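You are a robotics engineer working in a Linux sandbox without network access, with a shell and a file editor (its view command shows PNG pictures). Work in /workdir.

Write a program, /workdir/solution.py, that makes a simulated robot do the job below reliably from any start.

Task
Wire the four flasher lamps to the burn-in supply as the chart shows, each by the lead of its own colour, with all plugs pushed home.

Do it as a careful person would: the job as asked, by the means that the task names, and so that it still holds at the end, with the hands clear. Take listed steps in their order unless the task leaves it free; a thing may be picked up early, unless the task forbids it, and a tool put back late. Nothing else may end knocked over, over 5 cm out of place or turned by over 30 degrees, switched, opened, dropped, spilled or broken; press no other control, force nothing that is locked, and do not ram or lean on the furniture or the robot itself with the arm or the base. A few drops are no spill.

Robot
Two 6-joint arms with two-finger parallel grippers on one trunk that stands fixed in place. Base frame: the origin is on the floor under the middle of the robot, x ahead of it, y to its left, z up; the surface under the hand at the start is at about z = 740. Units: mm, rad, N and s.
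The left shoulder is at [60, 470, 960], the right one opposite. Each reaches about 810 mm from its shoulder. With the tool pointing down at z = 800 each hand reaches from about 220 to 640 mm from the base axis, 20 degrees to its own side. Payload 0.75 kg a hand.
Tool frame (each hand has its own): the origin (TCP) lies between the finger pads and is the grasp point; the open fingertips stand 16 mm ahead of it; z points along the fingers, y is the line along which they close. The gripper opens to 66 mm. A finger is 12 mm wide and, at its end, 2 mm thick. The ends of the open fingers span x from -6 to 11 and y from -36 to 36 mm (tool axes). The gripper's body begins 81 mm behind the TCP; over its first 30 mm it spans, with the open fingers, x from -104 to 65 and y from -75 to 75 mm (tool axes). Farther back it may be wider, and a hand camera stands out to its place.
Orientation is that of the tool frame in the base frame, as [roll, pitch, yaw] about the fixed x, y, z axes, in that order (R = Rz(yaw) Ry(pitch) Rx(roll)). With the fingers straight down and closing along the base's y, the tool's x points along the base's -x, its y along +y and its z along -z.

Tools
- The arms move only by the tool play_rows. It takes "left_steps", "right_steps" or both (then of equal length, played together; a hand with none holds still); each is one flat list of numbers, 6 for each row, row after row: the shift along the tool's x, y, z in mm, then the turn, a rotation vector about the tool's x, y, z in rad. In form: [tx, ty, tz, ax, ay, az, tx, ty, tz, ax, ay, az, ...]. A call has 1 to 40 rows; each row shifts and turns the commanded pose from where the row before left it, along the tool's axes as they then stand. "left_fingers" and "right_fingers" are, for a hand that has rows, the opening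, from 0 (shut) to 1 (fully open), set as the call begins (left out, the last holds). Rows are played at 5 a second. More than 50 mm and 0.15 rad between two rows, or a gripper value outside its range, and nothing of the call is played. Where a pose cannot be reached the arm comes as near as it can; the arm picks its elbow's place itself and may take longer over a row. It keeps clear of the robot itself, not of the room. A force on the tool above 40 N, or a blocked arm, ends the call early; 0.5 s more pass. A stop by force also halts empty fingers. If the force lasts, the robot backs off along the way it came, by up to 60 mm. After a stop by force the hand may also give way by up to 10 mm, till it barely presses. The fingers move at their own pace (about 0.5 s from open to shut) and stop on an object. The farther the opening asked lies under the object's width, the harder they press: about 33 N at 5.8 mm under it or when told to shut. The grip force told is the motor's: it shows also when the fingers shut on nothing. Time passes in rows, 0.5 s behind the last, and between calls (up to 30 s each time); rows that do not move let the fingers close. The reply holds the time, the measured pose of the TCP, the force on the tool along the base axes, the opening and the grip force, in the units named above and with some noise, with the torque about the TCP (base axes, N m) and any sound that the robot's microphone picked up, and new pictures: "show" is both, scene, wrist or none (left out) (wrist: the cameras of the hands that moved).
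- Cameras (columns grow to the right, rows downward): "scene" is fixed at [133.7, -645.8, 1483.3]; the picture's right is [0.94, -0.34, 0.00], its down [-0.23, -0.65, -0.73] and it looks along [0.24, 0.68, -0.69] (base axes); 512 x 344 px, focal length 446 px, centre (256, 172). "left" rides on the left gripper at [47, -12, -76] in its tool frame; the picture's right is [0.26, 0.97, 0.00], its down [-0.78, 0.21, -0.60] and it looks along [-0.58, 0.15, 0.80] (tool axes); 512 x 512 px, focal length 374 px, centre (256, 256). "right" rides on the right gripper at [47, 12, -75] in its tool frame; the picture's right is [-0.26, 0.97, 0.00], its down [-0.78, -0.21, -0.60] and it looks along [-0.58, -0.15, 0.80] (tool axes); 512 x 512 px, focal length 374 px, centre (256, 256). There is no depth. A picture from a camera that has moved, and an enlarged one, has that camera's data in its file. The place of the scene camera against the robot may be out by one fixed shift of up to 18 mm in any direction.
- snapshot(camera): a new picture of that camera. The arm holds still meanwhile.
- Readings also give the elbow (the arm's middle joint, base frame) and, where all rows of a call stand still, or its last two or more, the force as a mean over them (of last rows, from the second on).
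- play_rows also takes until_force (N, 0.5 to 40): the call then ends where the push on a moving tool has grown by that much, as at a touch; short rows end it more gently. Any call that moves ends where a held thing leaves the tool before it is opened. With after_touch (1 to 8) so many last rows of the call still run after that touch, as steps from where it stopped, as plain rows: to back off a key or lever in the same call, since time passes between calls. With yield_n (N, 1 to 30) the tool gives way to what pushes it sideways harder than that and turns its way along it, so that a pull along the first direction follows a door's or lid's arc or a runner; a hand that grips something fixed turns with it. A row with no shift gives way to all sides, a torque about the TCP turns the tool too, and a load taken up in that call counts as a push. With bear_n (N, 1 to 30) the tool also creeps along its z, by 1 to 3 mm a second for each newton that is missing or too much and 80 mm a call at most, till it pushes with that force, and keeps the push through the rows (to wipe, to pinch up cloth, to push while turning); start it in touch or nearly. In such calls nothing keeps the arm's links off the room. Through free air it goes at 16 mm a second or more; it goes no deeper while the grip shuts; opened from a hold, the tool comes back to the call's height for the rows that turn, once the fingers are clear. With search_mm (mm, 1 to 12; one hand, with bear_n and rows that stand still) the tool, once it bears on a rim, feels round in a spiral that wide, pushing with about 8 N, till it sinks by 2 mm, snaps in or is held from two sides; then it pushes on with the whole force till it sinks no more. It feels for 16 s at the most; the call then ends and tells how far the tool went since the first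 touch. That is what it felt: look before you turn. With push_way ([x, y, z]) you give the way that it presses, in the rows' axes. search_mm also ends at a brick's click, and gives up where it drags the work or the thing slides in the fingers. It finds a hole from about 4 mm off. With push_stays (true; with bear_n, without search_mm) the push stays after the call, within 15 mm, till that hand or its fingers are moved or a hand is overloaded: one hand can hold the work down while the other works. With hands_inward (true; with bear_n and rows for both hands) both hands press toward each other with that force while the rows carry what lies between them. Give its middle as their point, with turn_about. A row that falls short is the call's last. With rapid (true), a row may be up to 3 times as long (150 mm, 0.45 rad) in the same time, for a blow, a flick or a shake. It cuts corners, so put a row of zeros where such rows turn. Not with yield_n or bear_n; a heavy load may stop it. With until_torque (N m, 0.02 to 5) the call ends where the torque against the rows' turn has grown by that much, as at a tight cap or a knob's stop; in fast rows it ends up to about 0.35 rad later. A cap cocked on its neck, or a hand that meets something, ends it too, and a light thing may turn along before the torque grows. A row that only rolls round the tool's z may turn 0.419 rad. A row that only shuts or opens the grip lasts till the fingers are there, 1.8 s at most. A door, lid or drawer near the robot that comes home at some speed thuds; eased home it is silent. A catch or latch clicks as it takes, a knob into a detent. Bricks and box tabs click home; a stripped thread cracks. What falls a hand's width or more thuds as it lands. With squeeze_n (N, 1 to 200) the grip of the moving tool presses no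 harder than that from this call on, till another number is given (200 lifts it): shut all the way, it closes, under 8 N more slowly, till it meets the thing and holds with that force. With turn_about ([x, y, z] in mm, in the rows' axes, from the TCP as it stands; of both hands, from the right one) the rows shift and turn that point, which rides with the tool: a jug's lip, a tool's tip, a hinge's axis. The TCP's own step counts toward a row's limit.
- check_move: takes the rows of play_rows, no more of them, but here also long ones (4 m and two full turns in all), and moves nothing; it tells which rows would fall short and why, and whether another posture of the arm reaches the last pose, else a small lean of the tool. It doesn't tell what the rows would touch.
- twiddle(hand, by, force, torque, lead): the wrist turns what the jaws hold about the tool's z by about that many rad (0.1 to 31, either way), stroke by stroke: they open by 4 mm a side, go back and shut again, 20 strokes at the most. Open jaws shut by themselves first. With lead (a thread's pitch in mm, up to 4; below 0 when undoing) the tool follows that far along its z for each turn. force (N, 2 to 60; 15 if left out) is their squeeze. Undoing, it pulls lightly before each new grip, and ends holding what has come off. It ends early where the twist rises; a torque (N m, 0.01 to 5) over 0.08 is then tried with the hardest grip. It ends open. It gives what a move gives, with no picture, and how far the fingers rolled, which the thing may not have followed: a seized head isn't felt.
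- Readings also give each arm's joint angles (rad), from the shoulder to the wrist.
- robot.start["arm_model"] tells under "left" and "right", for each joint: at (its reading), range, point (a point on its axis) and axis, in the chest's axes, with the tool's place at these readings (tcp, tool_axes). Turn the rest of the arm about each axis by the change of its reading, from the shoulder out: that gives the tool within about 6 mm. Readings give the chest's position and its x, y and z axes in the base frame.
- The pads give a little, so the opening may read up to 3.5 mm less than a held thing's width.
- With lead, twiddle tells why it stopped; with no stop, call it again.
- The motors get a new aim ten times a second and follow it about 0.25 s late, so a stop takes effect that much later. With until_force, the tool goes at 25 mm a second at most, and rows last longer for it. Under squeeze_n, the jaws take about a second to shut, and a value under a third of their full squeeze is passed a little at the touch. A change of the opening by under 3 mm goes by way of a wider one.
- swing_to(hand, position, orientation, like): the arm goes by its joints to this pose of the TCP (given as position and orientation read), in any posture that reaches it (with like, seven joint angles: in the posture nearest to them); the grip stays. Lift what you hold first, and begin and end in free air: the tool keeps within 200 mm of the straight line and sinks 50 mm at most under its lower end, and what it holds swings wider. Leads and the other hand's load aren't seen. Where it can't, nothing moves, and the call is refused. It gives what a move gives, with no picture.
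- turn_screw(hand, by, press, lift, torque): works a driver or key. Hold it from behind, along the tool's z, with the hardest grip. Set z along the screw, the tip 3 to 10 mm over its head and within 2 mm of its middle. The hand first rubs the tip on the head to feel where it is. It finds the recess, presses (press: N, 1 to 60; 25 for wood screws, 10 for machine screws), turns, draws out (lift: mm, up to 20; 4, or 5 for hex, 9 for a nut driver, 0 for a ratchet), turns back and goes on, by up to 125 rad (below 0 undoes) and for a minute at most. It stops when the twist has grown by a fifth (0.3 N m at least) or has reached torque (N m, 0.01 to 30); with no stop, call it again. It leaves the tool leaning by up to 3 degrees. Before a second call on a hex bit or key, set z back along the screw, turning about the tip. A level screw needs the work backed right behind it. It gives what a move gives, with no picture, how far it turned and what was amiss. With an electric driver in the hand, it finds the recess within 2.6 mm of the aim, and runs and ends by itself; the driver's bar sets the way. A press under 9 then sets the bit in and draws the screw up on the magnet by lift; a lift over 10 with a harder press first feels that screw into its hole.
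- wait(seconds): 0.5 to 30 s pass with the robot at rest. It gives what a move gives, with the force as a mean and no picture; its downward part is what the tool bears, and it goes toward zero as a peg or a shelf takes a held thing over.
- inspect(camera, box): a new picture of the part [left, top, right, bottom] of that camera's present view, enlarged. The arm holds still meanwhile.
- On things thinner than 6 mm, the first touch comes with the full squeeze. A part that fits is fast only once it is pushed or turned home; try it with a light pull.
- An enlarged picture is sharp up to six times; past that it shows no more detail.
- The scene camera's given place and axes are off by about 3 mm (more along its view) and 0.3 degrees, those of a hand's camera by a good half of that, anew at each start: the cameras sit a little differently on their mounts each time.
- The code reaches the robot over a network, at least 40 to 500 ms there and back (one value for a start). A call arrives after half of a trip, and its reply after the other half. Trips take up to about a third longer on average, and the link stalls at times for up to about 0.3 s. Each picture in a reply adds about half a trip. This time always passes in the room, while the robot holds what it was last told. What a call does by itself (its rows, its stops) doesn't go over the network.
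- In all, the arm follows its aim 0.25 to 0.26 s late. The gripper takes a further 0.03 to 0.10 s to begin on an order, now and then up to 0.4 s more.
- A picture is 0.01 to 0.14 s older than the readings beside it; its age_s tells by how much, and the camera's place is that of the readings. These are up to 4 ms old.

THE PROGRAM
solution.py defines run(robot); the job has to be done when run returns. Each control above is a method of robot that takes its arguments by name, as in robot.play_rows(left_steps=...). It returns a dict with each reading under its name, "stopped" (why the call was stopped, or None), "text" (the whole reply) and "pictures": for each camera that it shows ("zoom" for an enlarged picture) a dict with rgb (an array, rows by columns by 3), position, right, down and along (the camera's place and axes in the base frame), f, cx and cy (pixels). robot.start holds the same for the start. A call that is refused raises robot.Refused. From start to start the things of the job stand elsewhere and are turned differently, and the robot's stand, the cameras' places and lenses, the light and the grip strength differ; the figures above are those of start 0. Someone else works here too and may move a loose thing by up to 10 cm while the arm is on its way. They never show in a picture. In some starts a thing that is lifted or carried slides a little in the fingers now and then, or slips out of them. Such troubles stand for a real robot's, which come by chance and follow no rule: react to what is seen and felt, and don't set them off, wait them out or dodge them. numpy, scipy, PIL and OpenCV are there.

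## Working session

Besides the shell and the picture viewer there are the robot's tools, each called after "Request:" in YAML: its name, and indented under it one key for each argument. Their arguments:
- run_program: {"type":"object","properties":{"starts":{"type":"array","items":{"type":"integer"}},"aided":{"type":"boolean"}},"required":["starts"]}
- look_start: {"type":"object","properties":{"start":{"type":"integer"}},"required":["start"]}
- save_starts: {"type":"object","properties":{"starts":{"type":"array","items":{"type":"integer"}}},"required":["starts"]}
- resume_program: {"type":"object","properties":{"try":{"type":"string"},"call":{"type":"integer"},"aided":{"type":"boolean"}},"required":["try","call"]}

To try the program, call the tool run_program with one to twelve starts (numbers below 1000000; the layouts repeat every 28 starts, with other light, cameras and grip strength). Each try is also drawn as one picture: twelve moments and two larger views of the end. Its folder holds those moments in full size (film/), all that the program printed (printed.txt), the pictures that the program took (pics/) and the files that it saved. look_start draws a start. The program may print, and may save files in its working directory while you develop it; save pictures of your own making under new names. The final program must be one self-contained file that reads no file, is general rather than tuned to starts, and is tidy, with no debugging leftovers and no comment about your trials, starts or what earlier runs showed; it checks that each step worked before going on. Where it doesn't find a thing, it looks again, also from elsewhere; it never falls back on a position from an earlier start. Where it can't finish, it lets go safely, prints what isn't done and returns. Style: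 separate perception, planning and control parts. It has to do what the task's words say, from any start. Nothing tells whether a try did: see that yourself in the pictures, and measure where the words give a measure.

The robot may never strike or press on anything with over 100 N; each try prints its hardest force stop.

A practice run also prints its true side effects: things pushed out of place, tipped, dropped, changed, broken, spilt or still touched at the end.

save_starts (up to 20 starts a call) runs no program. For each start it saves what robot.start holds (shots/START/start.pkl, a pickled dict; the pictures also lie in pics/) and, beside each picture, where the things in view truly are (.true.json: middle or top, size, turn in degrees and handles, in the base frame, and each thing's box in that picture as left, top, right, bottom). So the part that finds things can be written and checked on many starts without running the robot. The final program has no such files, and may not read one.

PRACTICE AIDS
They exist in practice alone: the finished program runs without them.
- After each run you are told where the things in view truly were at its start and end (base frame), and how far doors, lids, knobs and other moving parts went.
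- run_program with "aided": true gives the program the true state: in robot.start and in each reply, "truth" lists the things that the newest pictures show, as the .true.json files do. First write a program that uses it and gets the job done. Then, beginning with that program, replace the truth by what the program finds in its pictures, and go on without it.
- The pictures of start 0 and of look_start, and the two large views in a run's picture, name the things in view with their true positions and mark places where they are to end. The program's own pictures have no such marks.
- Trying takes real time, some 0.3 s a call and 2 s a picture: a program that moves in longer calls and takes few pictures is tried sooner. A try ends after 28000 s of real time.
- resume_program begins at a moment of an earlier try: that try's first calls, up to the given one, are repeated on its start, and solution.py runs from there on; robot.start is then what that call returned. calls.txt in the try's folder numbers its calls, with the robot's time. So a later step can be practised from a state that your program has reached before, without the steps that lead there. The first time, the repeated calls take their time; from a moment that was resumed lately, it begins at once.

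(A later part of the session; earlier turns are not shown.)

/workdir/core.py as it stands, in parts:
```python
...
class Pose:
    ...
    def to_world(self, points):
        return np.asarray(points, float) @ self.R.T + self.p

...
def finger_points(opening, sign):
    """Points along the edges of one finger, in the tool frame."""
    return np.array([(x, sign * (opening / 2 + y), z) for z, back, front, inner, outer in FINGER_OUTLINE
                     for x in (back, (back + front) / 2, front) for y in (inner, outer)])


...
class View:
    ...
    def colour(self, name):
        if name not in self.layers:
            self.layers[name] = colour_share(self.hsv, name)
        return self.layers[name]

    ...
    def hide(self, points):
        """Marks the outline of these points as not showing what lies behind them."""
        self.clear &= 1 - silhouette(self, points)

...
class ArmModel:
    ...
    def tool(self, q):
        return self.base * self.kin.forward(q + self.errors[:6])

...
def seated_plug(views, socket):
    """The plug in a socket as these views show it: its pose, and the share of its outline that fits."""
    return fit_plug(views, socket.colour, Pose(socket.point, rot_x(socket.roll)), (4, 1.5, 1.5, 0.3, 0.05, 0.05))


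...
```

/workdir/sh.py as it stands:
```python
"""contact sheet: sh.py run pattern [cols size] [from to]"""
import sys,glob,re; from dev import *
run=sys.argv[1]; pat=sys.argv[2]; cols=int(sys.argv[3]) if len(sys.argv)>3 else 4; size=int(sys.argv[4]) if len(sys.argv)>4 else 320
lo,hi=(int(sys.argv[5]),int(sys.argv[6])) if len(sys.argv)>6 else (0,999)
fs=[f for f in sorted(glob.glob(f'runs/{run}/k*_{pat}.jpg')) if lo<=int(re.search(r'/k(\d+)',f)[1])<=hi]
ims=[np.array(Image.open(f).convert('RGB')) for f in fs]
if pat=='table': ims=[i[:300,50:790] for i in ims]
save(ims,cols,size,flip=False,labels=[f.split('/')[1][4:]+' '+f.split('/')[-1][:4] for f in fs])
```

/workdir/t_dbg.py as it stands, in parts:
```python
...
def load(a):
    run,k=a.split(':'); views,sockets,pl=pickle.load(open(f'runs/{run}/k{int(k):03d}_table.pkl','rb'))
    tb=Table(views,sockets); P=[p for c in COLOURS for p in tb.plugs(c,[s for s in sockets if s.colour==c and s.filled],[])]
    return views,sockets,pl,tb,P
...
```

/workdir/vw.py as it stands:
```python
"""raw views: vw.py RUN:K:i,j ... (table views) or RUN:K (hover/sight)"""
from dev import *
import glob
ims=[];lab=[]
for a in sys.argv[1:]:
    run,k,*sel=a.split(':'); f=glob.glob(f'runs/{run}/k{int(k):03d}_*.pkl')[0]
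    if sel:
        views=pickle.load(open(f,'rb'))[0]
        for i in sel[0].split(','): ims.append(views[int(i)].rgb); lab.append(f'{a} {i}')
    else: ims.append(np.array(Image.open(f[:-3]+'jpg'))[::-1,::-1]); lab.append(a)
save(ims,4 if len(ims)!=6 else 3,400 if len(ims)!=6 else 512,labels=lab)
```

View /workdir/runs/026_start19/film.png

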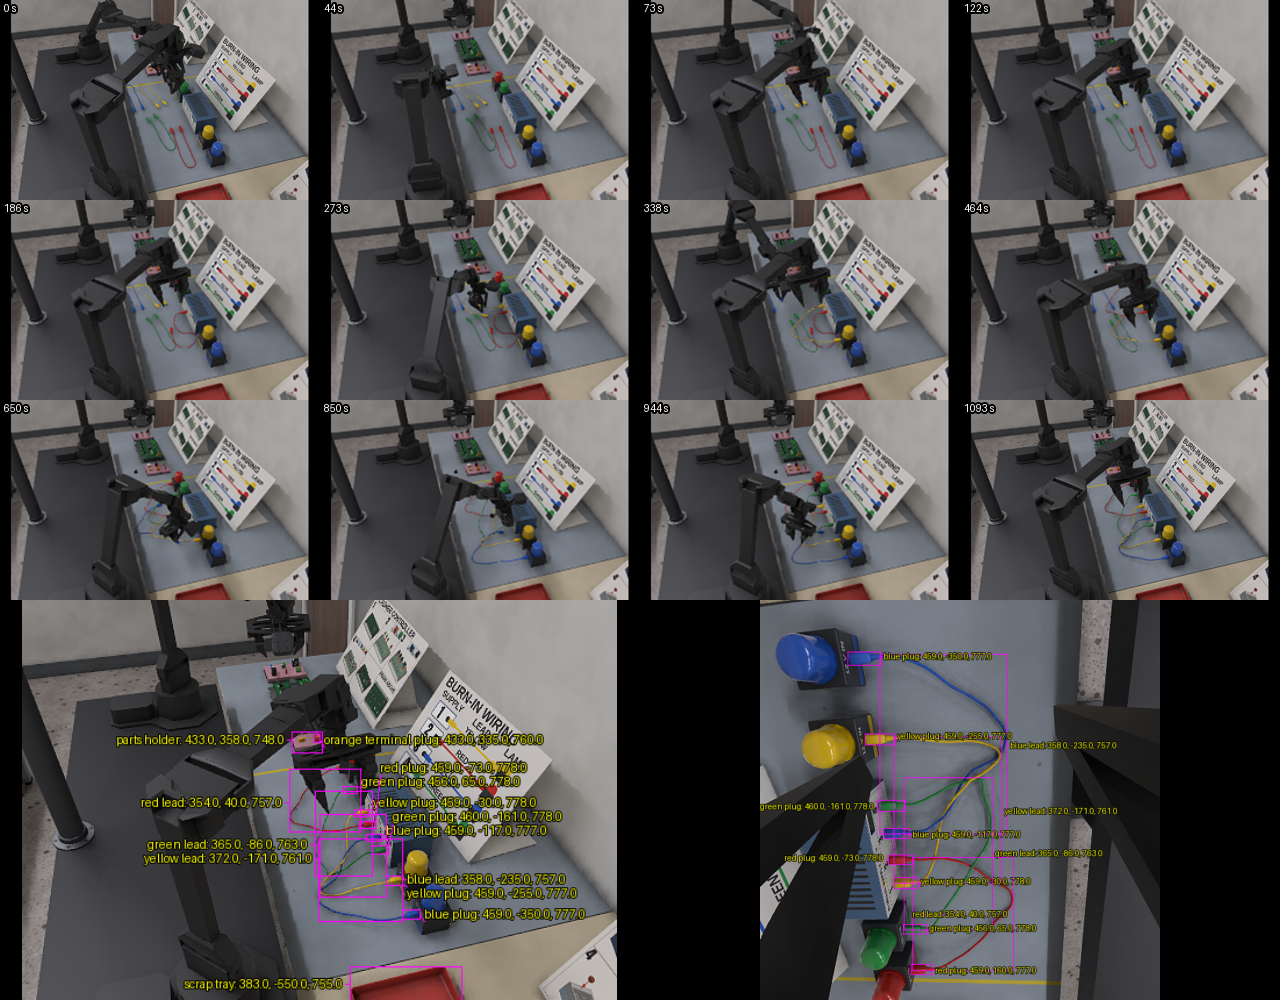

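```bash
cd /workdir && cat > t_seat.py <<'EOF'
import dev,core,glob; from dev import *
for run in sys.argv[1:]:
    print(run)
    for f in sorted(glob.glob(f'runs/{run}/k*_table.pkl')):
        views,sockets,pl=pickle.load(open(f,'rb')); views=views[:6]
        for v in views:
            v.clear[:]=1
            for sign in (1,-1): v.hide(pl.models[v.side].tool(v.q).to_world(finger_points(66,sign)))
        row=''
        for s in sockets:
            if s.filled:
                p,sh=seated_plug(views,s); row+=f' {s.colour[0]}{s.kind[0]} {p.p[0]-s.point[0]:5.1f}|{sh:.1f}'
            else: row+=' '*13
        if row.strip(): print(f[-14:-10],row,flush=True)
EOF
python t_seat.py 026_start19 026_start31; grep -n "!!\|PRINT\|^== \|MOVE" runs/026_start31/log.txt | cut -c1-150 | tail -52
```

```text
026_start19
k004                            rs  -0.7|0.8                                                                 
k007  ys  -0.8|0.8              rs  -1.1|0.8                                                                 
k010  ys  -0.7|0.9 yl  -0.0|0.8 rs  -0.9|0.9                                                                 
k012  ys  -0.5|0.8 yl  -0.1|0.7 rs  -0.9|0.8                                                                 
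k014  ys  -0.7|0.9 yl  -0.0|0.8 rs  -1.0|0.9                                                                 
k017  ys  -0.4|0.8 yl  -0.2|0.7 rs  -0.7|0.8 rl   1.9|0.7                                                    
k020  ys  -0.4|0.9 yl   0.1|0.8 rs  -0.8|0.9 rl   1.9|0.9                                        gl   1.3|0.8
k022  ys  -0.3|0.8 yl   0.1|0.9 rs  -0.5|0.9 rl   2.2|0.7                                        gl   1.6|0.8
k025  ys  -0.8|0.9 yl  -0.3|0.9 rs  -1.0|0.9 rl   1.8|0.8                           gs  -1.4|0.9 gl   1.4|0.7
k027  ys  -0.7|0.9 yl  -0.0|0.9 rs  -0.8|0.8 rl   1.8|0.7                           gs  -1.0|0.9 gl   1.4|0.7
k030  ys  -0.4|1.0 yl  -0.0|0.9 rs  -0.8|1.0 rl   2.0|0.8              bl  -0.3|0.8 gs  -1.1|1.0 gl   1.7|0.8
k032  ys  -0.7|1.0 yl   0.0|0.9 rs  -1.1|1.0 rl   1.7|0.8              bl  -0.3|0.7 gs  -1.0|1.0 gl   1.6|0.8
k034  ys  -1.4|0.9 yl  -0.0|0.8 rs  -1.1|0.9 rl   1.9|0.8              bl  -0.4|0.8              gl  -2.3|0.8
k037  ys  -1.3|0.9 yl  -0.1|0.8 rs  -0.8|1.0 rl   2.0|0.8              bl  -0.3|0.7 gs  -1.0|1.0 gl  -2.2|0.8
k039  ys  -1.2|0.9 yl  -0.1|0.9 rs  -1.1|0.9 rl   1.8|0.8              bl  -0.3|0.8 gs  -1.0|0.9 gl  -2.3|0.7
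k041  ys  -1.5|0.9 yl  -0.2|0.9 rs  -1.0|0.9 rl   1.5|0.7              bl  -0.6|0.8 gs  -0.9|1.0 gl  -2.4|0.7
k049  ys  -1.3|0.9 yl  -0.1|0.8 rs  -0.9|0.9 rl   2.0|0.7 bs  -1.3|0.9 bl  -0.3|0.8 gs  -0.9|1.0 gl  -2.2|0.8
026_start31
k004                            rs  -0.9|0.8                                                                 
k006                            rs  -0.7|0.8                                                                 
k009                            rs  -0.8|0.9 rl   0.9|0.8                                                    
k011                            rs  -0.9|1.0 rl   0.7|0.8                                                    
k014               yl  -0.0|0.8 rs  -0.8|0.8 rl   0.9|0.8                                                    
k017  ys  -0.8|0.8 yl   0.3|0.8 rs  -0.7|0.9 rl   0.9|0.8                                                    
k019  ys  -0.9|1.0 yl   0.2|0.8 rs  -0.9|1.0 rl   0.9|0.8                                                    
k022  ys  -1.2|0.7 yl  -0.0|0.8 rs  -1.1|0.7 rl   0.7|0.8              bl   1.1|0.7                          
k024  ys  -0.6|0.8 yl   0.3|0.8 rs  -1.0|0.8 rl   0.7|0.8              bl   1.6|0.7                          
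k026  ys  -1.0|0.9 yl   0.1|0.8 rs  -1.0|0.9 rl   0.7|0.8              bl   1.2|0.7                          
k028  ys  -0.2|0.8 yl   0.1|0.8 rs  -0.8|0.8 rl   0.9|0.8              bl   1.5|0.7                          
k030  ys  -1.1|1.0 yl   0.2|0.7 rs  -1.0|1.0 rl   0.7|0.8              bl   1.4|0.7                          
k032  ys  -1.1|0.8 yl  -0.1|0.7 rs  -1.1|0.8 rl   0.9|0.8              bl   0.9|0.7                          
k035  ys  -0.9|0.8 yl   0.0|0.8 rs  -1.0|0.8 rl   1.0|0.8 bs  -0.9|0.8 bl   1.3|0.7                          
k037  ys  -0.8|1.0 yl  -0.2|0.7 rs  -0.8|1.0 rl   0.7|0.8 bs  -1.0|1.0 bl   1.0|0.7                          
k040  ys  -0.8|1.0 yl  -0.0|0.8 rs  -1.0|1.0 rl   0.9|0.8 bs  -1.2|1.0 bl   1.0|0.7 gs  -1.3|0.9             
k042  ys  -1.0|1.0 yl  -0.2|0.8 rs  -1.1|1.0 rl   0.9|0.8 bs  -1.3|1.0 bl   0.9|0.7 gs  -1.4|0.9             
k044               yl  -0.0|0.7 rs  -0.8|0.8 rl   1.1|0.8 bs  -1.0|0.8 bl   1.3|0.7 gs  -1.0|0.7             
k047  ys  -1.4|1.0 yl  -0.3|0.7 rs  -1.0|1.0 rl   1.1|0.8 bs  -2.2|0.9 bl  -0.6|0.6 gs  -1.5|0.9             
k049  ys  -1.6|0.9 yl   0.1|0.7 rs  -1.0|0.9 rl   1.0|0.8 bs  -2.3|0.9 bl  -0.1|0.7 gs  -1.2|0.8             
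k051  ys  -1.6|1.0 yl  -0.1|0.8 rs  -1.2|0.9 rl   0.9|0.8 bs  -2.3|0.9 bl  -0.3|0.7 gs  -1.2|0.8             
k053  ys  -0.2|0.8 yl  -0.1|0.8 rs  -1.0|0.8 rl   0.7|0.8 bs  -2.0|0.8 bl  -0.3|0.7 gs  -1.2|0.7             
k056  ys  -1.4|1.0 yl   0.1|0.7 rs  -1.2|1.0 rl   1.0|0.8 bs  -2.1|1.0 bl  -0.2|0.7 gs  -1.5|0.9 gl   0.6|0.8
23:MOVE red [-115.1  -63.5    5.1] ('red', 'body', 'right') 0.0 -> (array([-105.,   15.,    6.]), 20) cost 2.0
31:== k6 call 91 t 273 y(-40,147,-90|0.92) y(-84,145,-88|0.90) r(-99,26,35|0.85) b(-162,46,-108|0.90) b(-204,59,-108|0.90) g(-196,19,97|0.94) g(-221,-
32:MOVE red [-98.9  26.    4.9] ('red', 'body', 'left') 0.4 -> lamp cost 0.5
48:== k9 call 124 t 346 y(-40,147,-89|0.94) y(-84,145,-89|0.93) b(-156,55,-105|0.94) b(-201,73,-100|0.93) g(-239,69,168|0.88) g(-251,10,131|0.74)
49:MOVE yellow [-84.  144.7   5.9] ('yellow', 'body', 'left') 0.0 -> (array([-209., -105.,    6.]), -80) cost 2.5
56:== k11 call 145 t 400 y(-213,-108,-112|0.96) y(-8,139,-46|0.94) b(-151,54,-112|0.96) b(-202,63,-103|0.94) g(-240,62,164|0.88) g(-256,9,145|0.87)
57:MOVE yellow [-212.8 -108.4    5.9] ('yellow', 'body', 'right') 1.1 -> lamp cost 1.5
74:== k14 call 179 t 483 y(-18,140,42|0.78) b(-151,54,-112|0.90) b(-210,67,-111|0.89) g(-241,58,168|0.81) g(-257,8,146|0.80)
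75:MOVE yellow [-18.2 139.6   5.1] ('yellow', 'body', 'left') 0.9 -> supply cost 1.0
91:== k17 call 212 t 548 b(-151,54,-112|0.96) b(-210,67,-110|0.93) g(-241,58,170|0.83) g(-257,8,150|0.81)
92:MOVE blue [-209.9   66.8    6.4] ('blue', 'body', 'left') 0.0 -> (array([-209.,  -90.,    6.]), -80) cost 2.3
99:== k19 call 233 t 587 b(-151,54,-112|0.97) b(-209,-90,-82|0.95) g(-257,8,150|0.91) g(-241,58,169|0.77)
100:MOVE blue [-209.1  -89.6    5.7] ('blue', 'body', 'right') 0.0 -> lamp cost 0.3
116:== k22 call 266 t 680 b(-137,85,45|0.65) g(-202,-79,-136|0.62) g(-202,-35,-136|0.48)
117:MOVE blue [-137.5   85.3    5.4] ('blue', 'body', 'right') 1.4 -> supply cost 1.7
119:PRINT Trying again, as another lead lies on the blue one.
122:== k24 call 279 t 714 b(-138,86,45|0.74) g(-202,-78,-136|0.70) g(-202,-34,-136|0.53)
123:MOVE blue [-137.6   85.6    5.2] ('blue', 'body', 'left') 2.6 -> supply cost 3.0
125:PRINT Trying again, as another lead lies on the blue one.
128:== k26 call 292 t 746 b(-138,86,45|0.80) g(-202,-78,-136|0.78) g(-202,-35,-136|0.65)
129:MOVE blue [-137.6   85.5    5.5] ('blue', 'body', 'right') 4.7 -> supply cost 5.0
131:PRINT Trying again, as another lead lies on the blue one.
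134:== k28 call 305 t 776 b(-137,86,45|0.75) g(-202,-79,-136|0.72) g(-201,-34,-136|0.56)
135:MOVE blue [-137.4   85.7    5.2] ('blue', 'body', 'left') 4.6 -> supply cost 5.0
137:PRINT Trying again, as another lead lies on the blue one.
140:== k30 call 318 t 810 b(-138,86,45|0.82) g(-202,-78,-136|0.79) g(-202,-34,-135|0.64)
141:MOVE blue [-137.6   85.6    5.8] ('blue', 2.0, 'right') 3.8 -> (array([-105.,  -45.,    6.]), 20) cost 5.9
149:== k32 call 340 t 874 b(-125,-2,52|0.82) g(-202,-55,-156|0.52) g(-198,-40,-138|0.49)
150:MOVE blue [-125.5   -2.4    5.1] ('blue', 'body', 'right') 1.9 -> supply cost 2.2
167:== k35 call 374 t 950 g(-204,-56,-151|0.53) g(-198,-39,-137|0.47)
168:MOVE green [-204.1  -56.5    5. ] ('green', 2.0, 'left') 3.3 -> (array([-118.,   90.,    6.]), -80) cost 5.6
175:== k37 call 395 t 1003 g(-141,124,-159|0.96) g(-206,-31,-131|0.74)
176:MOVE green [-140.7  124.3    6.2] ('green', 'body', 'left') 0.2 -> supply cost 1.7
192:== k40 call 428 t 1065 g(-207,-32,-129|0.74)
193:MOVE green [-206.6  -31.5    5.7] ('green', 5.0, 'left') 7.0 -> (array([-209., -135.,    6.]), -100) cost 10.8
195:PRINT Trying again, as another lead lies on the green one.
198:== k42 call 441 t 1087 g(-207,-31,-129|0.77)
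199:MOVE green [-206.5  -31.4    5.7] ('green', 5.0, 'right') 9.2 -> (array([-209.,   90.,    6.]), 100) cost 12.8
204:   !! 450 {'heard': 'pop'}
206:PRINT The plug has come out of the yellow lead's socket on the supply.
209:== k44 call 469 t 1165 y(-103,-121,-34|0.76) g(-277,-2,-180|0.00)
210:MOVE yellow [-103.2 -121.1    5.3] ('yellow', 'body', 'left') 0.8 -> supply cost 0.9
227:== k47 call 509 t 1242 g(-275,0,-180|0.00)
228:MOVE green [-274.7    0.2    6. ] ('green', 2.0, 'right') 4.7 -> (array([-209.,  -75.,    6.]), 100) cost 8.4
236:== k49 call 537 t 1309 g(-283,-189,-149|0.00)
237:MOVE green [-282.6 -189.5    6. ] ('green', 2.0, 'right') 2.9 -> (array([-196., -195.,    6.]), 100) cost 6.9
244:== k51 call 558 t 1356 g(-188,-259,-148|0.81)
245:MOVE green [-187.5 -258.8    5.6] ('green', 'body', 'right') 1.3 -> (array([-157.,   30.,    6.]), 40) cost 4.2
253:== k53 call 580 t 1406 g(-159,31,40|0.70)
254:MOVE green [-158.6   31.     5.4] ('green', 'body', 'left') 0.0 -> lamp cost 0.1
270:== k56 call 613 t 1506 
271:PRINT All four lamps are wired, and all eight plugs are home.
```

```bash
cd /workdir && grep -v "^overlaps\|^tasks\|   push\|   before" runs/026_start20/log.txt | cut -c1-190 | tail -n +3 | head -150; python sh.py 026_start20 hover 7 228; cp tmp/s.png tmp/s1.png; python sh.py 026_start20 table 3 530
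```

```text
== k1 call 36 t 149 y(-112,142,-111|0.92) y(-72,129,-106|0.90) r(-129,-10,115|0.98) r(-169,-29,115|0.96) b(-168,65,-114|0.96) b(-208,83,-115|0.93) g(-158,-90,84|0.88) g(-202,-85,84|0.86)
MOVE yellow [-71.5 128.8   2.6] ('yellow', 'body', 'left') 1.2 -> supply cost 1.6
hover 0.98 [-2.6 -1.1  2.7] 5.07 [-2.8 -0.6  0. ]
room [24. 24.] 0.0
again [-0.2 -0.1  2.5]
miss [ 0.  -0.2  2.5] 0.0
grip 12.2
PRINT Trying again, as the fingers shut to 12.2 mm, which is not the yellow lead alone.
== k3 call 54 t 179 y(-112,142,-110|0.92) y(-71,128,-107|0.91) r(-169,-29,115|0.97) r(-129,-11,115|0.96) b(-168,65,-114|0.94) b(-209,82,-115|0.85) g(-158,-90,84|0.87) g(-202,-85,84|0.86)
MOVE yellow [-70.7 127.9   2.6] ('yellow', 'body', 'left') 3.5 -> supply cost 3.9
hover 0.99 [-2.4 -0.8  2.6] 5.11 [-2.  -0.2  0. ]
room [24. 24.] 0.0
again [ 0.  -0.9  2.7]
miss [ 0.  -0.8  2.7] 0.0
grip 12.0
PRINT Trying again, as the fingers shut to 12.0 mm, which is not the yellow lead alone.
== k5 call 72 t 229 y(-112,142,-111|0.94) y(-70,128,-107|0.92) r(-169,-29,115|0.99) r(-129,-10,115|0.98) b(-168,65,-115|0.97) b(-209,82,-116|0.92) g(-158,-90,84|0.89) g(-201,-85,84|0.87)
MOVE yellow [-70.  127.6   2.8] ('yellow', 1, 'left') 3.5 -> (array([-105.,   75.,    6.]), -80) cost 5.6
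hover cable [-0. -1.  0.]
room [24. 24.] 0.0
again [0.3 1.2 0.2]
miss [-0.1  1.2 -0.4] 2.0
grip 5.2
== k7 call 95 t 280 y(-112,141,-104|0.93) y(-108,75,-103|0.93) r(-169,-29,115|0.97) r(-129,-11,115|0.96) b(-168,64,-114|0.94) b(-209,82,-115|0.91) g(-158,-90,83|0.88) g(-202,-85,84|0.85)
MOVE yellow [-108.4   75.4    2.8] ('yellow', 'body', 'left') 0.0 -> supply cost 0.4
hover 0.95 [-2.7  0.2  2.3] 4.95 [-0.6  1.3 -0. ]
room [24. 24.] 0.0
miss [ 0.2 -0.4  0.1] 0.0
grip 11.3
sight 0.95 [1.4 0.1 0.4] [-0.   0.7  1.2] hole [ 0.  -0.1 -0.3] roll 0.0
== k10 call 128 t 344 y(-112,140,-94|0.91) r(-129,-10,115|0.98) r(-169,-29,115|0.98) b(-168,65,-114|0.96) b(-208,83,-115|0.89) g(-158,-90,84|0.88) g(-202,-85,84|0.87)
MOVE green [-157.6  -89.8    3. ] ('green', 'body', 'right') 0.0 -> (array([-131., -195.,    6.]), 80) cost 2.7
hover 0.92 [-0.8 -0.4  2.1] 5.09 [2.5 0.4 0. ]
room [19.5 24. ] 0.0
miss [-0.3 -0.7 -1.4] 0.0
grip 11.0
== k12 call 149 t 400 y(-112,141,-94|0.89) r(-129,-10,116|0.99) r(-169,-29,115|0.97) b(-168,65,-114|0.90) b(-209,83,-115|0.84) g(-130,-191,79|0.81) g(-202,-85,85|0.78)
MOVE yellow [-111.7  140.6    2.8] ('yellow', 'body', 'left') 2.9 -> (array([-196.,    0.,    6.]), -20) cost 5.4
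hover 0.96 [-1.5 -0.8  2.6] 5.33 [-0.6  2.1 -0. ]
room [11.5 23. ] 4.0
again [ 1.  -2.   0.7]
miss [ 0.6 -0.5 -0. ] 0.0
grip 10.9
== k14 call 171 t 463 y(-198,-20,-63|0.98) r(-169,-29,115|0.97) r(-129,-10,115|0.96) b(-168,65,-114|0.91) b(-208,83,-115|0.87) g(-130,-190,79|0.88) g(-202,-85,85|0.80)
MOVE yellow [-197.9  -20.3    4. ] ('yellow', 'body', 'right') 1.1 -> lamp cost 1.3
hover 1.0 [-2.4  1.5  0.9] 4.71 [0.1 0.8 0. ]
room [24. 24.] 0.0
miss [ 1.3 -1.2 -0.3] 0.0
grip 11.4
sight 0.83 [ 1.5 -0.  -1.4] [ 0.  -0.8  0. ] hole [0.  0.2 1.1] roll 0.0
== k17 call 203 t 529 r(-129,-10,116|0.97) r(-169,-28,115|0.97) b(-168,65,-114|0.87) b(-208,81,-115|0.85) g(-202,-85,85|0.87) g(-130,-190,79|0.84)
MOVE blue [-167.9   65.2    2.7] ('blue', 'body', 'left') 0.0 -> (array([-105.,   90.,    6.]), -100) cost 2.5
hover 0.88 [-1.3 -0.2  2.6] 5.27 [-0.4  1.5 -0. ]
room [24. 24.] 0.0
miss [-0.1  0.   1.2] 0.0
grip 11.0
== k19 call 224 t 567 r(-169,-29,115|0.94) r(-129,-10,115|0.94) b(-108,87,-104|0.96) b(-209,81,-116|0.89) g(-130,-190,79|0.86) g(-202,-85,85|0.84)
MOVE red [-169.2  -28.6    4.6] ('red', 'body', 'right') 0.1 -> (array([-157.,   60.,    6.]), 60) cost 2.2
hover 0.96 [-0.4 -1.7  0.7] 5.23 [0.8 1.1 0. ]
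room [24.  19.5] 0.0
miss [-0.5  0.3  0.9] 0.0
grip 10.7
== k21 call 245 t 631 r(-131,-7,135|0.95) r(-160,61,75|0.91) b(-107,87,-103|0.88) b(-208,81,-115|0.87) g(-129,-190,79|0.87) g(-202,-85,84|0.85)
MOVE red [-159.5   60.6    2.8] ('red', 'body', 'left') 0.3 -> lamp cost 0.6
hover 0.84 [-1.7  0.2  2.5] 5.24 [-0.4 -0.2  0. ]
room [24. 24.] 0.0
miss [ 0.1  0.4 -0.5] 0.0
grip 10.9
sight 0.74 [ 0.2 -0.2 -0.9] [ 0.   1.9 -0.2] hole [ 0.  -0.3  0. ] roll 0.0
== k24 call 278 t 699 r(-84,18,-8|0.92) b(-108,87,-105|0.94) b(-209,81,-116|0.82) g(-130,-190,79|0.88) g(-202,-85,85|0.78)
MOVE red [-83.8  18.2   3.9] ('red', 'body', 'left') 0.5 -> supply cost 0.7
hover 0.98 [-0.7  0.6  1.3] 4.95 [-0.6 -1.   0. ]
room [24. 19.] 0.0
miss [ 0.5 -1.  -0.4] 0.0
grip 11.0
sight 0.96 [-0.1 -0.3 -0.9] [-0.   1.3  0.1] hole [0.  0.5 0. ] roll -0.2
== k27 call 310 t 763 b(-108,87,-104|0.96) b(-188,86,-106|0.70) g(-202,-86,84|0.85) g(-130,-190,79|0.84)
MOVE blue [-107.8   86.6    2.9] ('blue', 'body', 'left') 0.0 -> (array([-209.,  165.,    6.]), -100) cost 3.2
hover 0.87 [-2.2 -0.3  2.5] 5.28 [-1.3  2.1 -0. ]
room [24. 24.] 0.0
again [2.7 0.3 1.3]
miss [1.2 1.8 0. ] 0.0
grip 11.2
== k29 call 332 t 810 b(-239,156,-146|0.81) b(-190,90,-116|0.73) g(-202,-85,85|0.85) g(-130,-191,79|0.85)
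MOVE green [-201.8  -85.4    3.2] ('green', 'body', 'right') 0.0 -> (array([-170.,   45.,    6.]), 60) cost 2.3
hover 0.9 [-0.6 -0.5  1.7] 4.99 [1.4 1.7 0. ]
room [24. 24.] 0.0
miss [-1.6  0.3 -0.2] 0.0
grip 11.2
== k31 call 353 t 853 b(-239,157,-145|0.94) b(-189,90,-116|0.78) g(-94,-195,-9|0.91) g(-170,46,60|0.88)
MOVE green [-169.5   45.8    2.7] ('green', 'body', 'left') 0.3 -> lamp cost 0.5
hover 0.79 [-1.6  0.4  2.5] 5.14 [-1.5  1.1 -0. ]
room [24. 24.] 0.0
miss [-0.4  1.4 -0.3] 0.0
grip 10.9
sight 0.74 [ 0.6 -0.2 -0.8] [-0.   1.8  0.2] hole [ 0.  -0.4 -0.1] roll 0.0
== k34 call 385 t 919 b(-239,157,-146|0.78) b(-190,90,-116|0.71) g(-107,-189,-58|0.96)
MOVE green [-107.4 -188.8    4.6] ('green', 'body', 'right') 0.0 -> supply cost 0.2
hover 0.83 [-0.4  2.1  0.8] 5.25 [2.  0.4 0. ]
room [24. 24.] 0.0
miss [-0.3 -0.5 -0.2] 0.0
grip 11.0
sight 0.87 [ 0.1  0.1 -1. ] [-0.   1.6  0.3] hole [0.  0.3 0.9] roll 0.1
== k37 call 417 t 979 b(-239,157,-144|0.86) b(-189,90,-115|0.75)
MOVE blue [-238.7  157.1    1.4] ('blue', 'body', 'left') 0.0 -> (array([-209., -105.,    6.]), -80) cost 2.4
hover 0.95 [0.  0.7 3.6] 5.03 [-1.1 -1.5  0. ]
room [24. 24.] 0.0
again [ 2.1 -1.1  0.9]
miss [-0.  -0.2 -0.8] 0.0
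grip 11.0
== k39 call 439 t 1018 b(-208,-104,-83|0.91) b(-269,57,-111|0.73)
MOVE blue [-269.1   56.9    2.4] ('blue', 'body', 'left') 0.0 -> (array([-235., -150.,    6.]), -80) cost 3.8
hover 0.93 [-1.4 -1.8  2.7] 4.98 [-1.2  3.2 -0. ]
room [24. 24.] 0.0
miss [-1.5  0.9 -0.8] 0.0
grip 11.3
== k41 call 460 t 1059 b(-211,-111,-112|0.92) b(-240,-140,-105|0.90)
MOVE blue [-240.1 -140.2    2.9] ('blue', 'body', 'right') 0.6 -> lamp cost 1.0
hover 0.83 [-4.9  1.5  2.2] 4.91 [-0.2  1.  -0. ]
room [24. 24.] 0.0
miss [0.9 0.8 0.3] 0.0
grip 11.1
sight 0.89 [ 0.3  0.8 -1. ] [-0.   2.6  1.1] hole [0.  0.8 1.2] roll 0.0
== k44 call 492 t 1126 b(-182,-110,-150|0.94)
MOVE blue [-182.1 -109.6    3.7] ('blue', 'body', 'right') 3.6 -> (array([-144., -150.,    6.]), 80) cost 6.9
hover 0.96 [-2.7  0.   1.5] 5.12 [12.3 -0.2 -0. ]
room [24. 24.] 0.0
miss [-0.4  0.2 -0.2] 0.0
grip 11.3
== k46 call 513 t 1173 b(-126,-147,123|0.95)
MOVE blue [-125.5 -147.3    4.2] ('blue', 'body', 'right') 1.5 -> supply cost 2.1
hover 0.96 [-0.4 -0.6  1.3] 4.98 [-32.4  -0.4   0.1]
room [ 9.5 24. ] 3.97
miss [-0.7 -1.3 -0.3] 0.0
grip 12.5
sight 0.78 [0.6 0.3 5.4] [  0.4 -19.7   2.2] hole None roll 0.2
PRINT Trying again, as the plug lies so in the hand that it can't go into the blue lead's socket on the supply.
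== k49 call 537 t 1233 b(-111,-51,96|0.50)
MOVE blue [-110.8  -50.7    8. ] ('blue', 'body', 'right') 6.5 -> supply cost 7.2
hover 0.31 [-2.  -1.3  0.5] 8.17 [-26.8  -4.4   1.1]
PRINT Trying again, as the blue lead is not where it was seen.
== k51 call 556 t 1268 b(-92,-38,110|0.00)
MOVE blue [-91.7 -37.6   6. ] ('blue', 1.0, 'right') 10.5 -> (array([-209.,  -75.,    6.]), 100) cost 13.8
hover cable [-0.   0.5  0. ]
room [6. 6.] 0.0
miss [0.7 1.  1.6] 0.0
grip 0.0
PRINT Trying again, as the fingers shut to 0.0 mm, which is not the blue lead alone.
== k53 call 579 t 1314 b(-103,-24,129|0.00)
MOVE blue [-102.5  -24.     6. ] ('blue', 2.0, 'right') 10.8 -> (array([-209.,    0.,    6.]), 80) cost 14.4
```

View /workdir/tmp/s1.png

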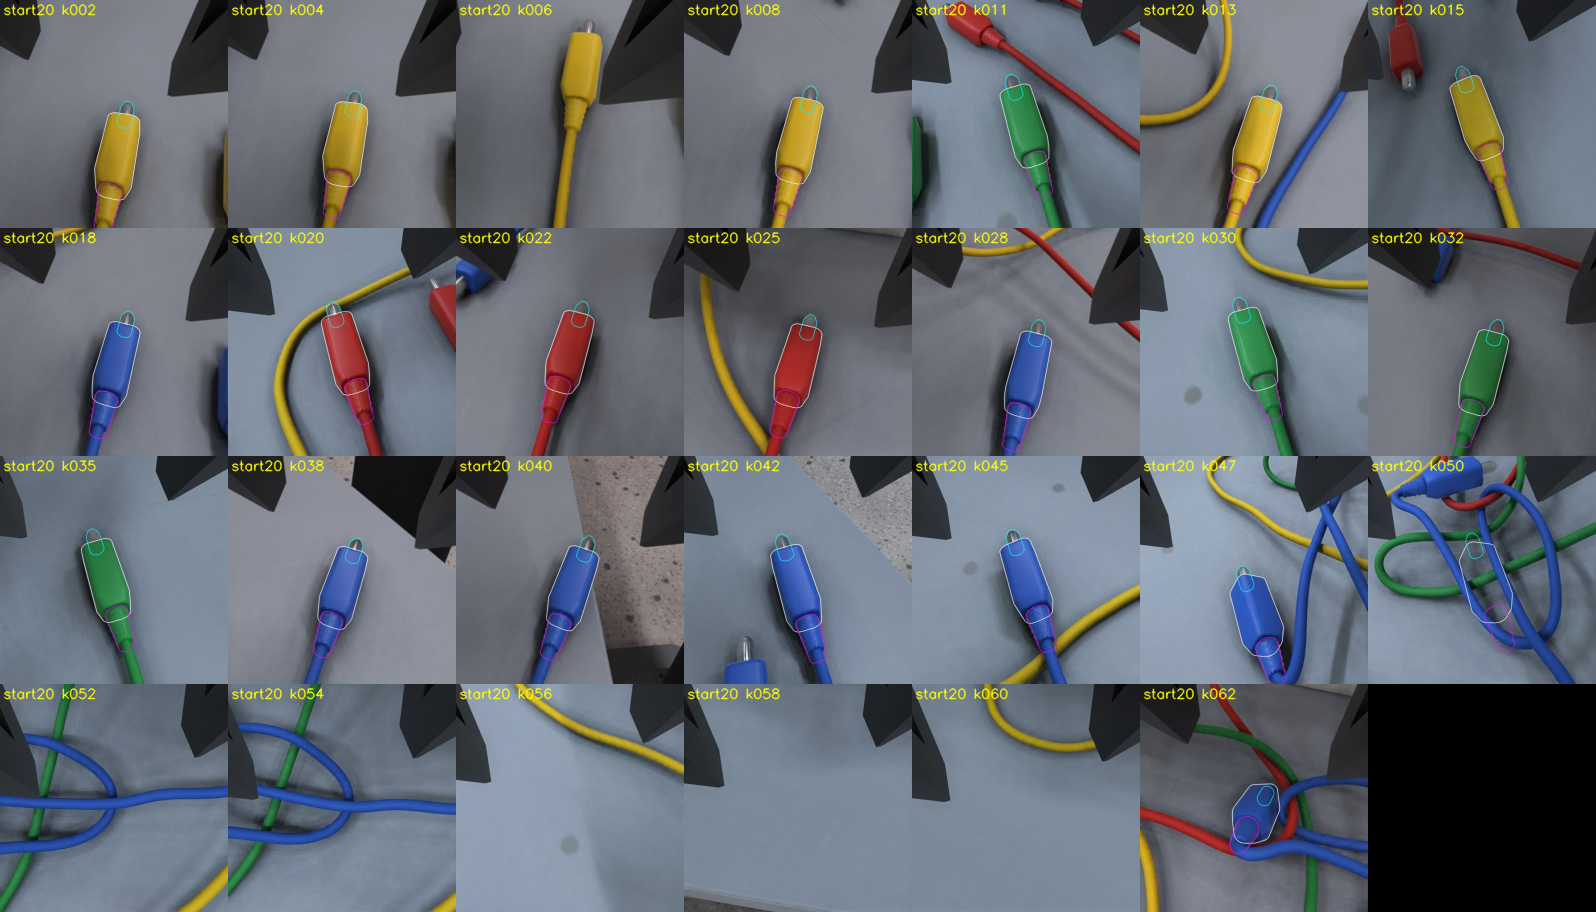

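View /workdir/tmp/s.png

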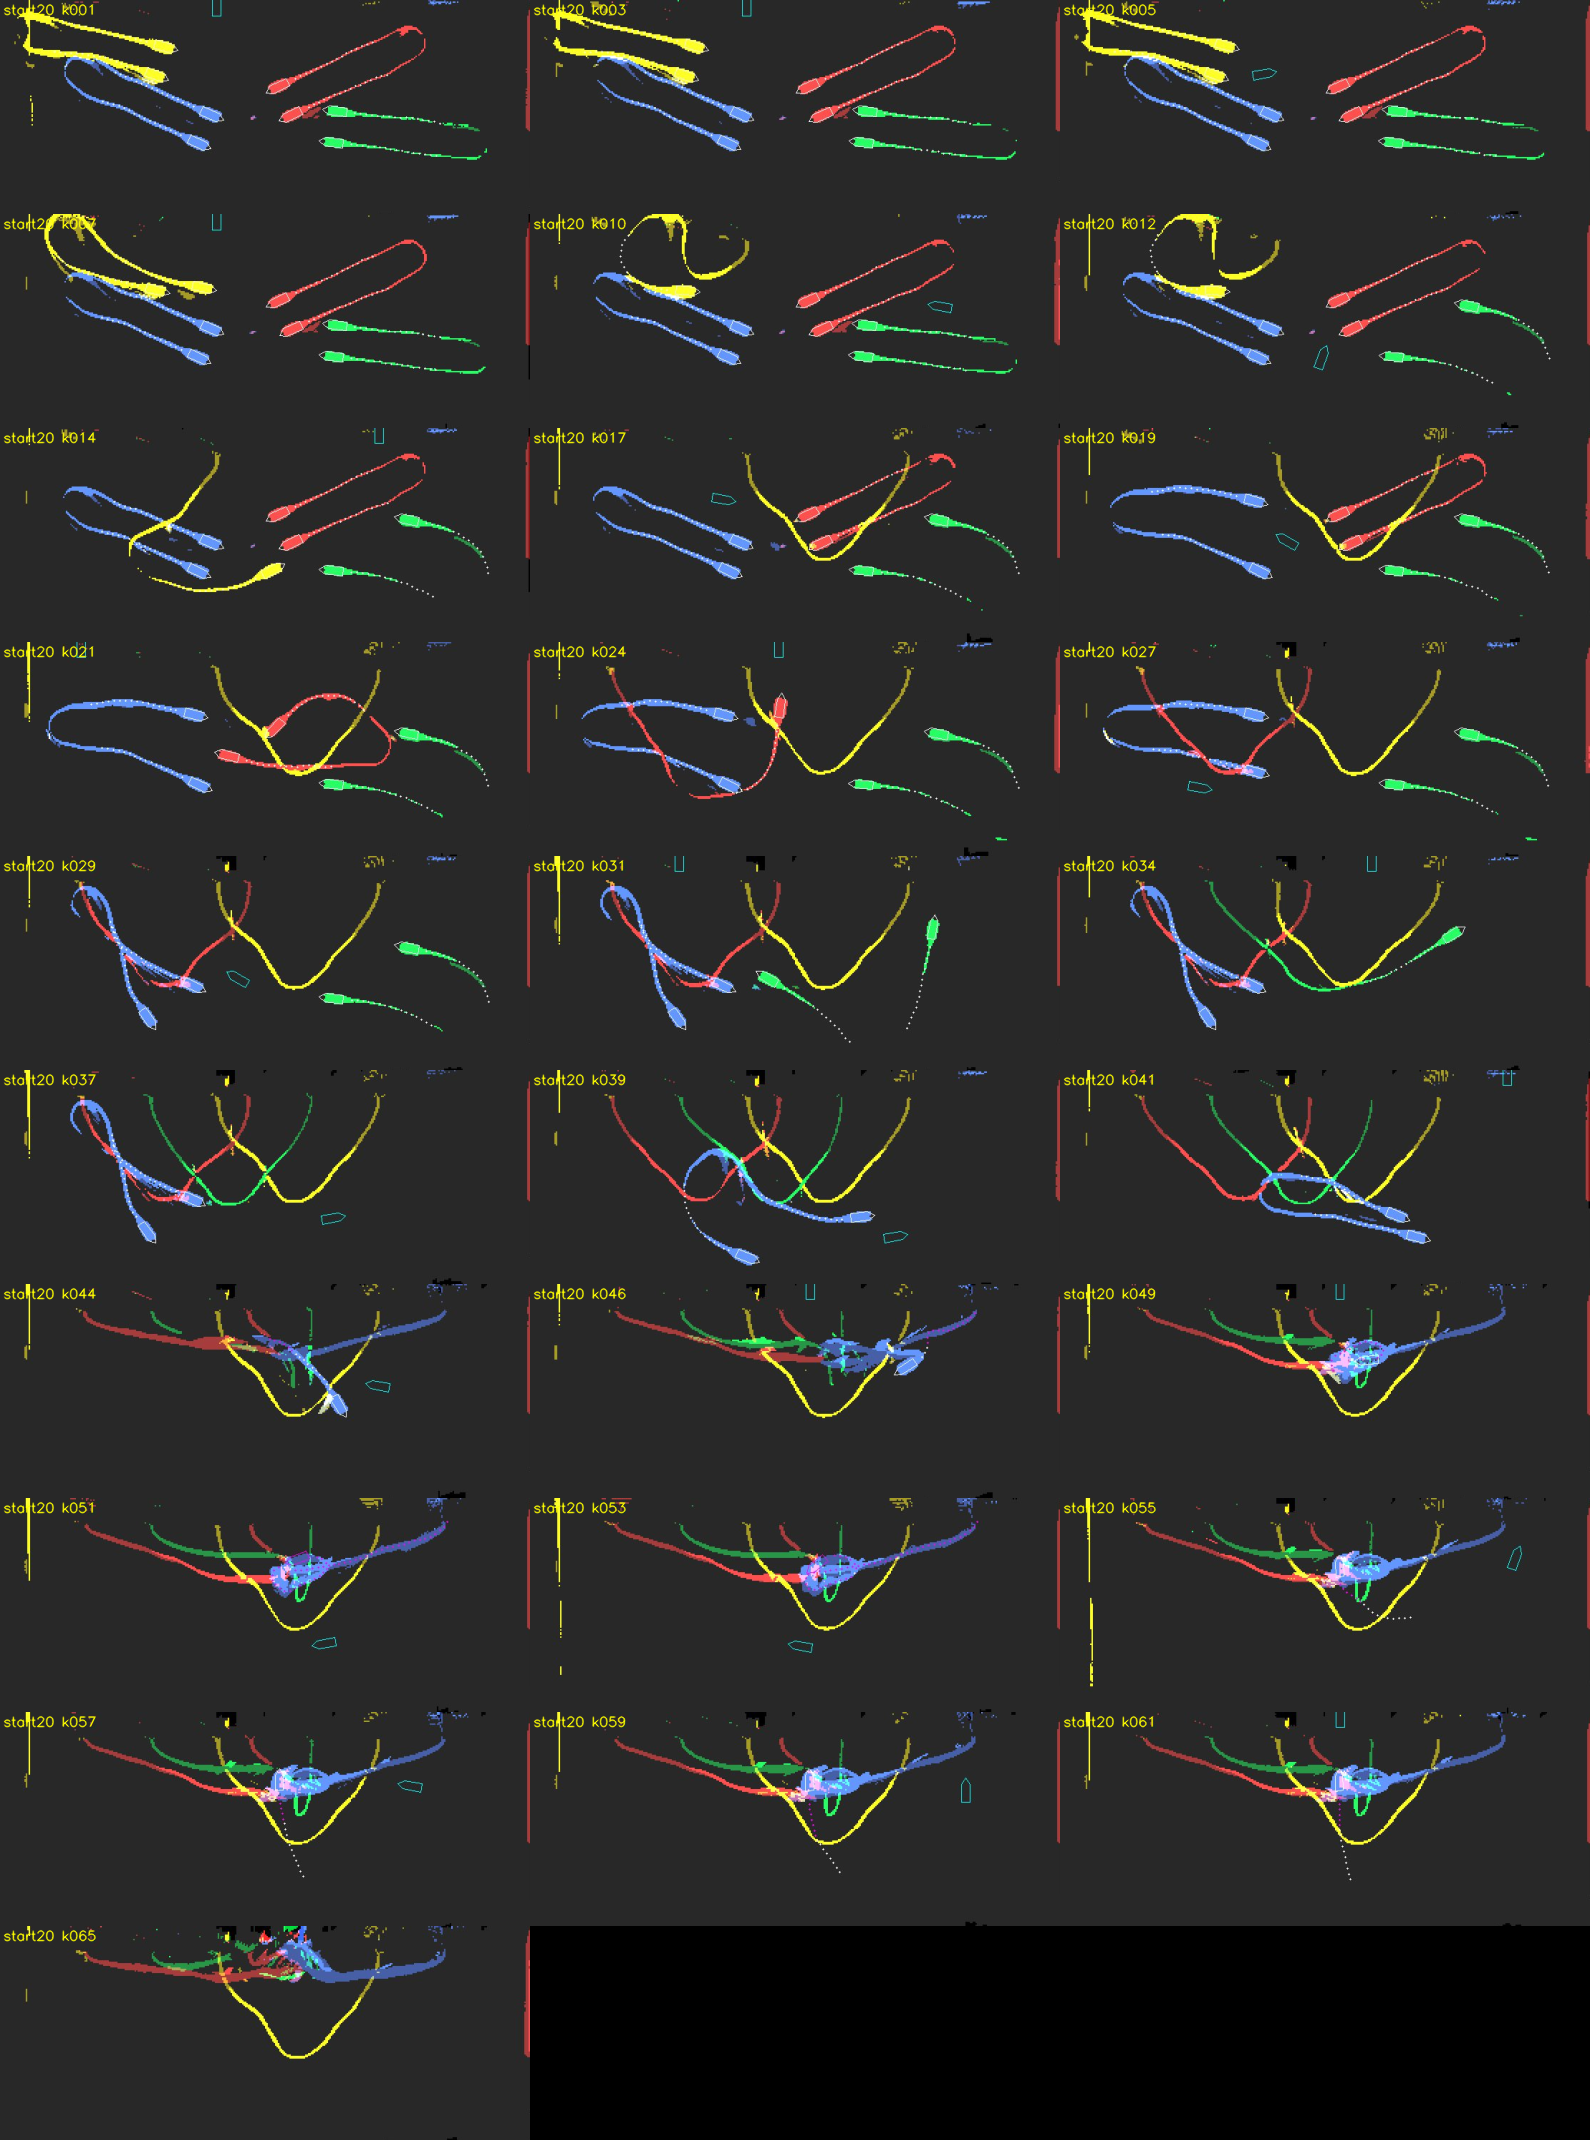

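```bash
cd /workdir && for s in 27 24 25 30; do echo "--- $s"; grep -v "^overlaps\|^tasks\|   push\|   before" runs/026_start$s/log.txt | cut -c1-170 | grep -B7 -A1 "PRINT Try\|'pop'" | grep -v "^--"; done; python vw.py 026_start31:23 026_start31:41 026_start31:43 026_start19:38 026_start19:33 026_start19:31 026_start31:48 026_start31:50; cp tmp/s.png tmp/s1.png
```

```text
--- 27
room [24. 24.] 0.0
miss [ 0.4 -0.9  1.1] 0.0
grip 10.9
sight 0.85 [ 0.3  0.6 -0.6] [-0.   0.3  0.6] hole [0.  0.2 0. ] roll 0.0
== k25 call 292 t 665 b(-142,111,71|0.76) g(-239,-136,94|0.81) g(-129,-146,96|0.78)
MOVE blue [-141.6  110.6    3.3] ('blue', 'body', 'right') 4.8 -> supply cost 5.2
hover 0.8 [-1.1 -0.3  2.2] 5.43 [ 0.1 -0.3 -0. ]
PRINT Trying again, as another lead lies on the blue one.
== k27 call 305 t 693 b(-142,111,71|0.77) g(-239,-136,94|0.83) g(-129,-146,96|0.78)
MOVE blue [-141.7  110.5    3.8] ('blue', 'body', 'left') 4.9 -> supply cost 5.6
hover 0.74 [-1.8  0.2  1.7] 5.34 [1.2 0.9 0. ]
PRINT Trying again, as another lead lies on the blue one.
== k29 call 318 t 724 b(-142,111,71|0.77) g(-129,-146,95|0.82) g(-239,-136,94|0.81)
--- 24
sight 0.82 [-0.1  0.3 -1.3] [-0.   1.6  0.2] hole [ 0.   0.2 -0.6] roll 0.0
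== k40 call 465 t 1135 g(-87,112,97|0.58)
MOVE green [-86.8 111.9   6.7] ('green', 'body', 'left') 4.8 -> supply cost 5.6
hover 0.44 [ 1.6  0.1 -0.2] 6.29 [-17.7 -11.8   1.8]
room [6.5 6.5] 0.0
miss [-0.7 -0.2  1. ] 0.0
grip 10.8
   !! 473 {'heard': 'pop'}
sight 0.36 [-0.5  1.7  7.4] [ 0.   3.9 -0.3] hole [ 0.  -0.1  0.3] roll -0.3
PRINT Trying again, as the green plug does not show between the fingers.
socket green lamp 0.0
--- 25
== k34 call 394 t 922 b(-171,-2,-94|0.65)
MOVE blue [-170.8   -2.2    5.7] ('blue', 2.0, 'left') 4.8 -> (array([-105.,  -75.,    6.]), -20) cost 6.8
hover cable [0. 0. 0.]
room [ 3.5 24. ] 3.2
again [0.3 0.8 4.1]
miss [0.5 0.6 3.6] 0.0
grip 1.6
   !! 403 {'heard': 'pop'}
socket green lamp 0.0
--- 30
MOVE blue [-149.3  101.9    5.7] ('blue', 1.0, 'left') 2.5 -> (array([-92., -15.,   6.]), 20) cost 4.5
hover cable [-0.  1.  0.]
room [24. 24.] 0.0
again [0.4 1.5 4.5]
miss [0.6 1.3 4.6] 0.0
   !! 383 {'stopped in row 1 (left hand)': 'the force on the tool passed its limit at 40 N (the readings are from after the stop); the commanded pose is now the measured 
STOP [-197.7   77.2   16.9] [-5.   7.2 23.7] 3.2
PRINT Trying again, as the left arm was stopped: stopped in row 1 (left hand): the force on the tool passed its limit at 40 N (the readings are from after the stop); the 
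== k34 call 394 t 959 b(-166,113,63|0.71)
```

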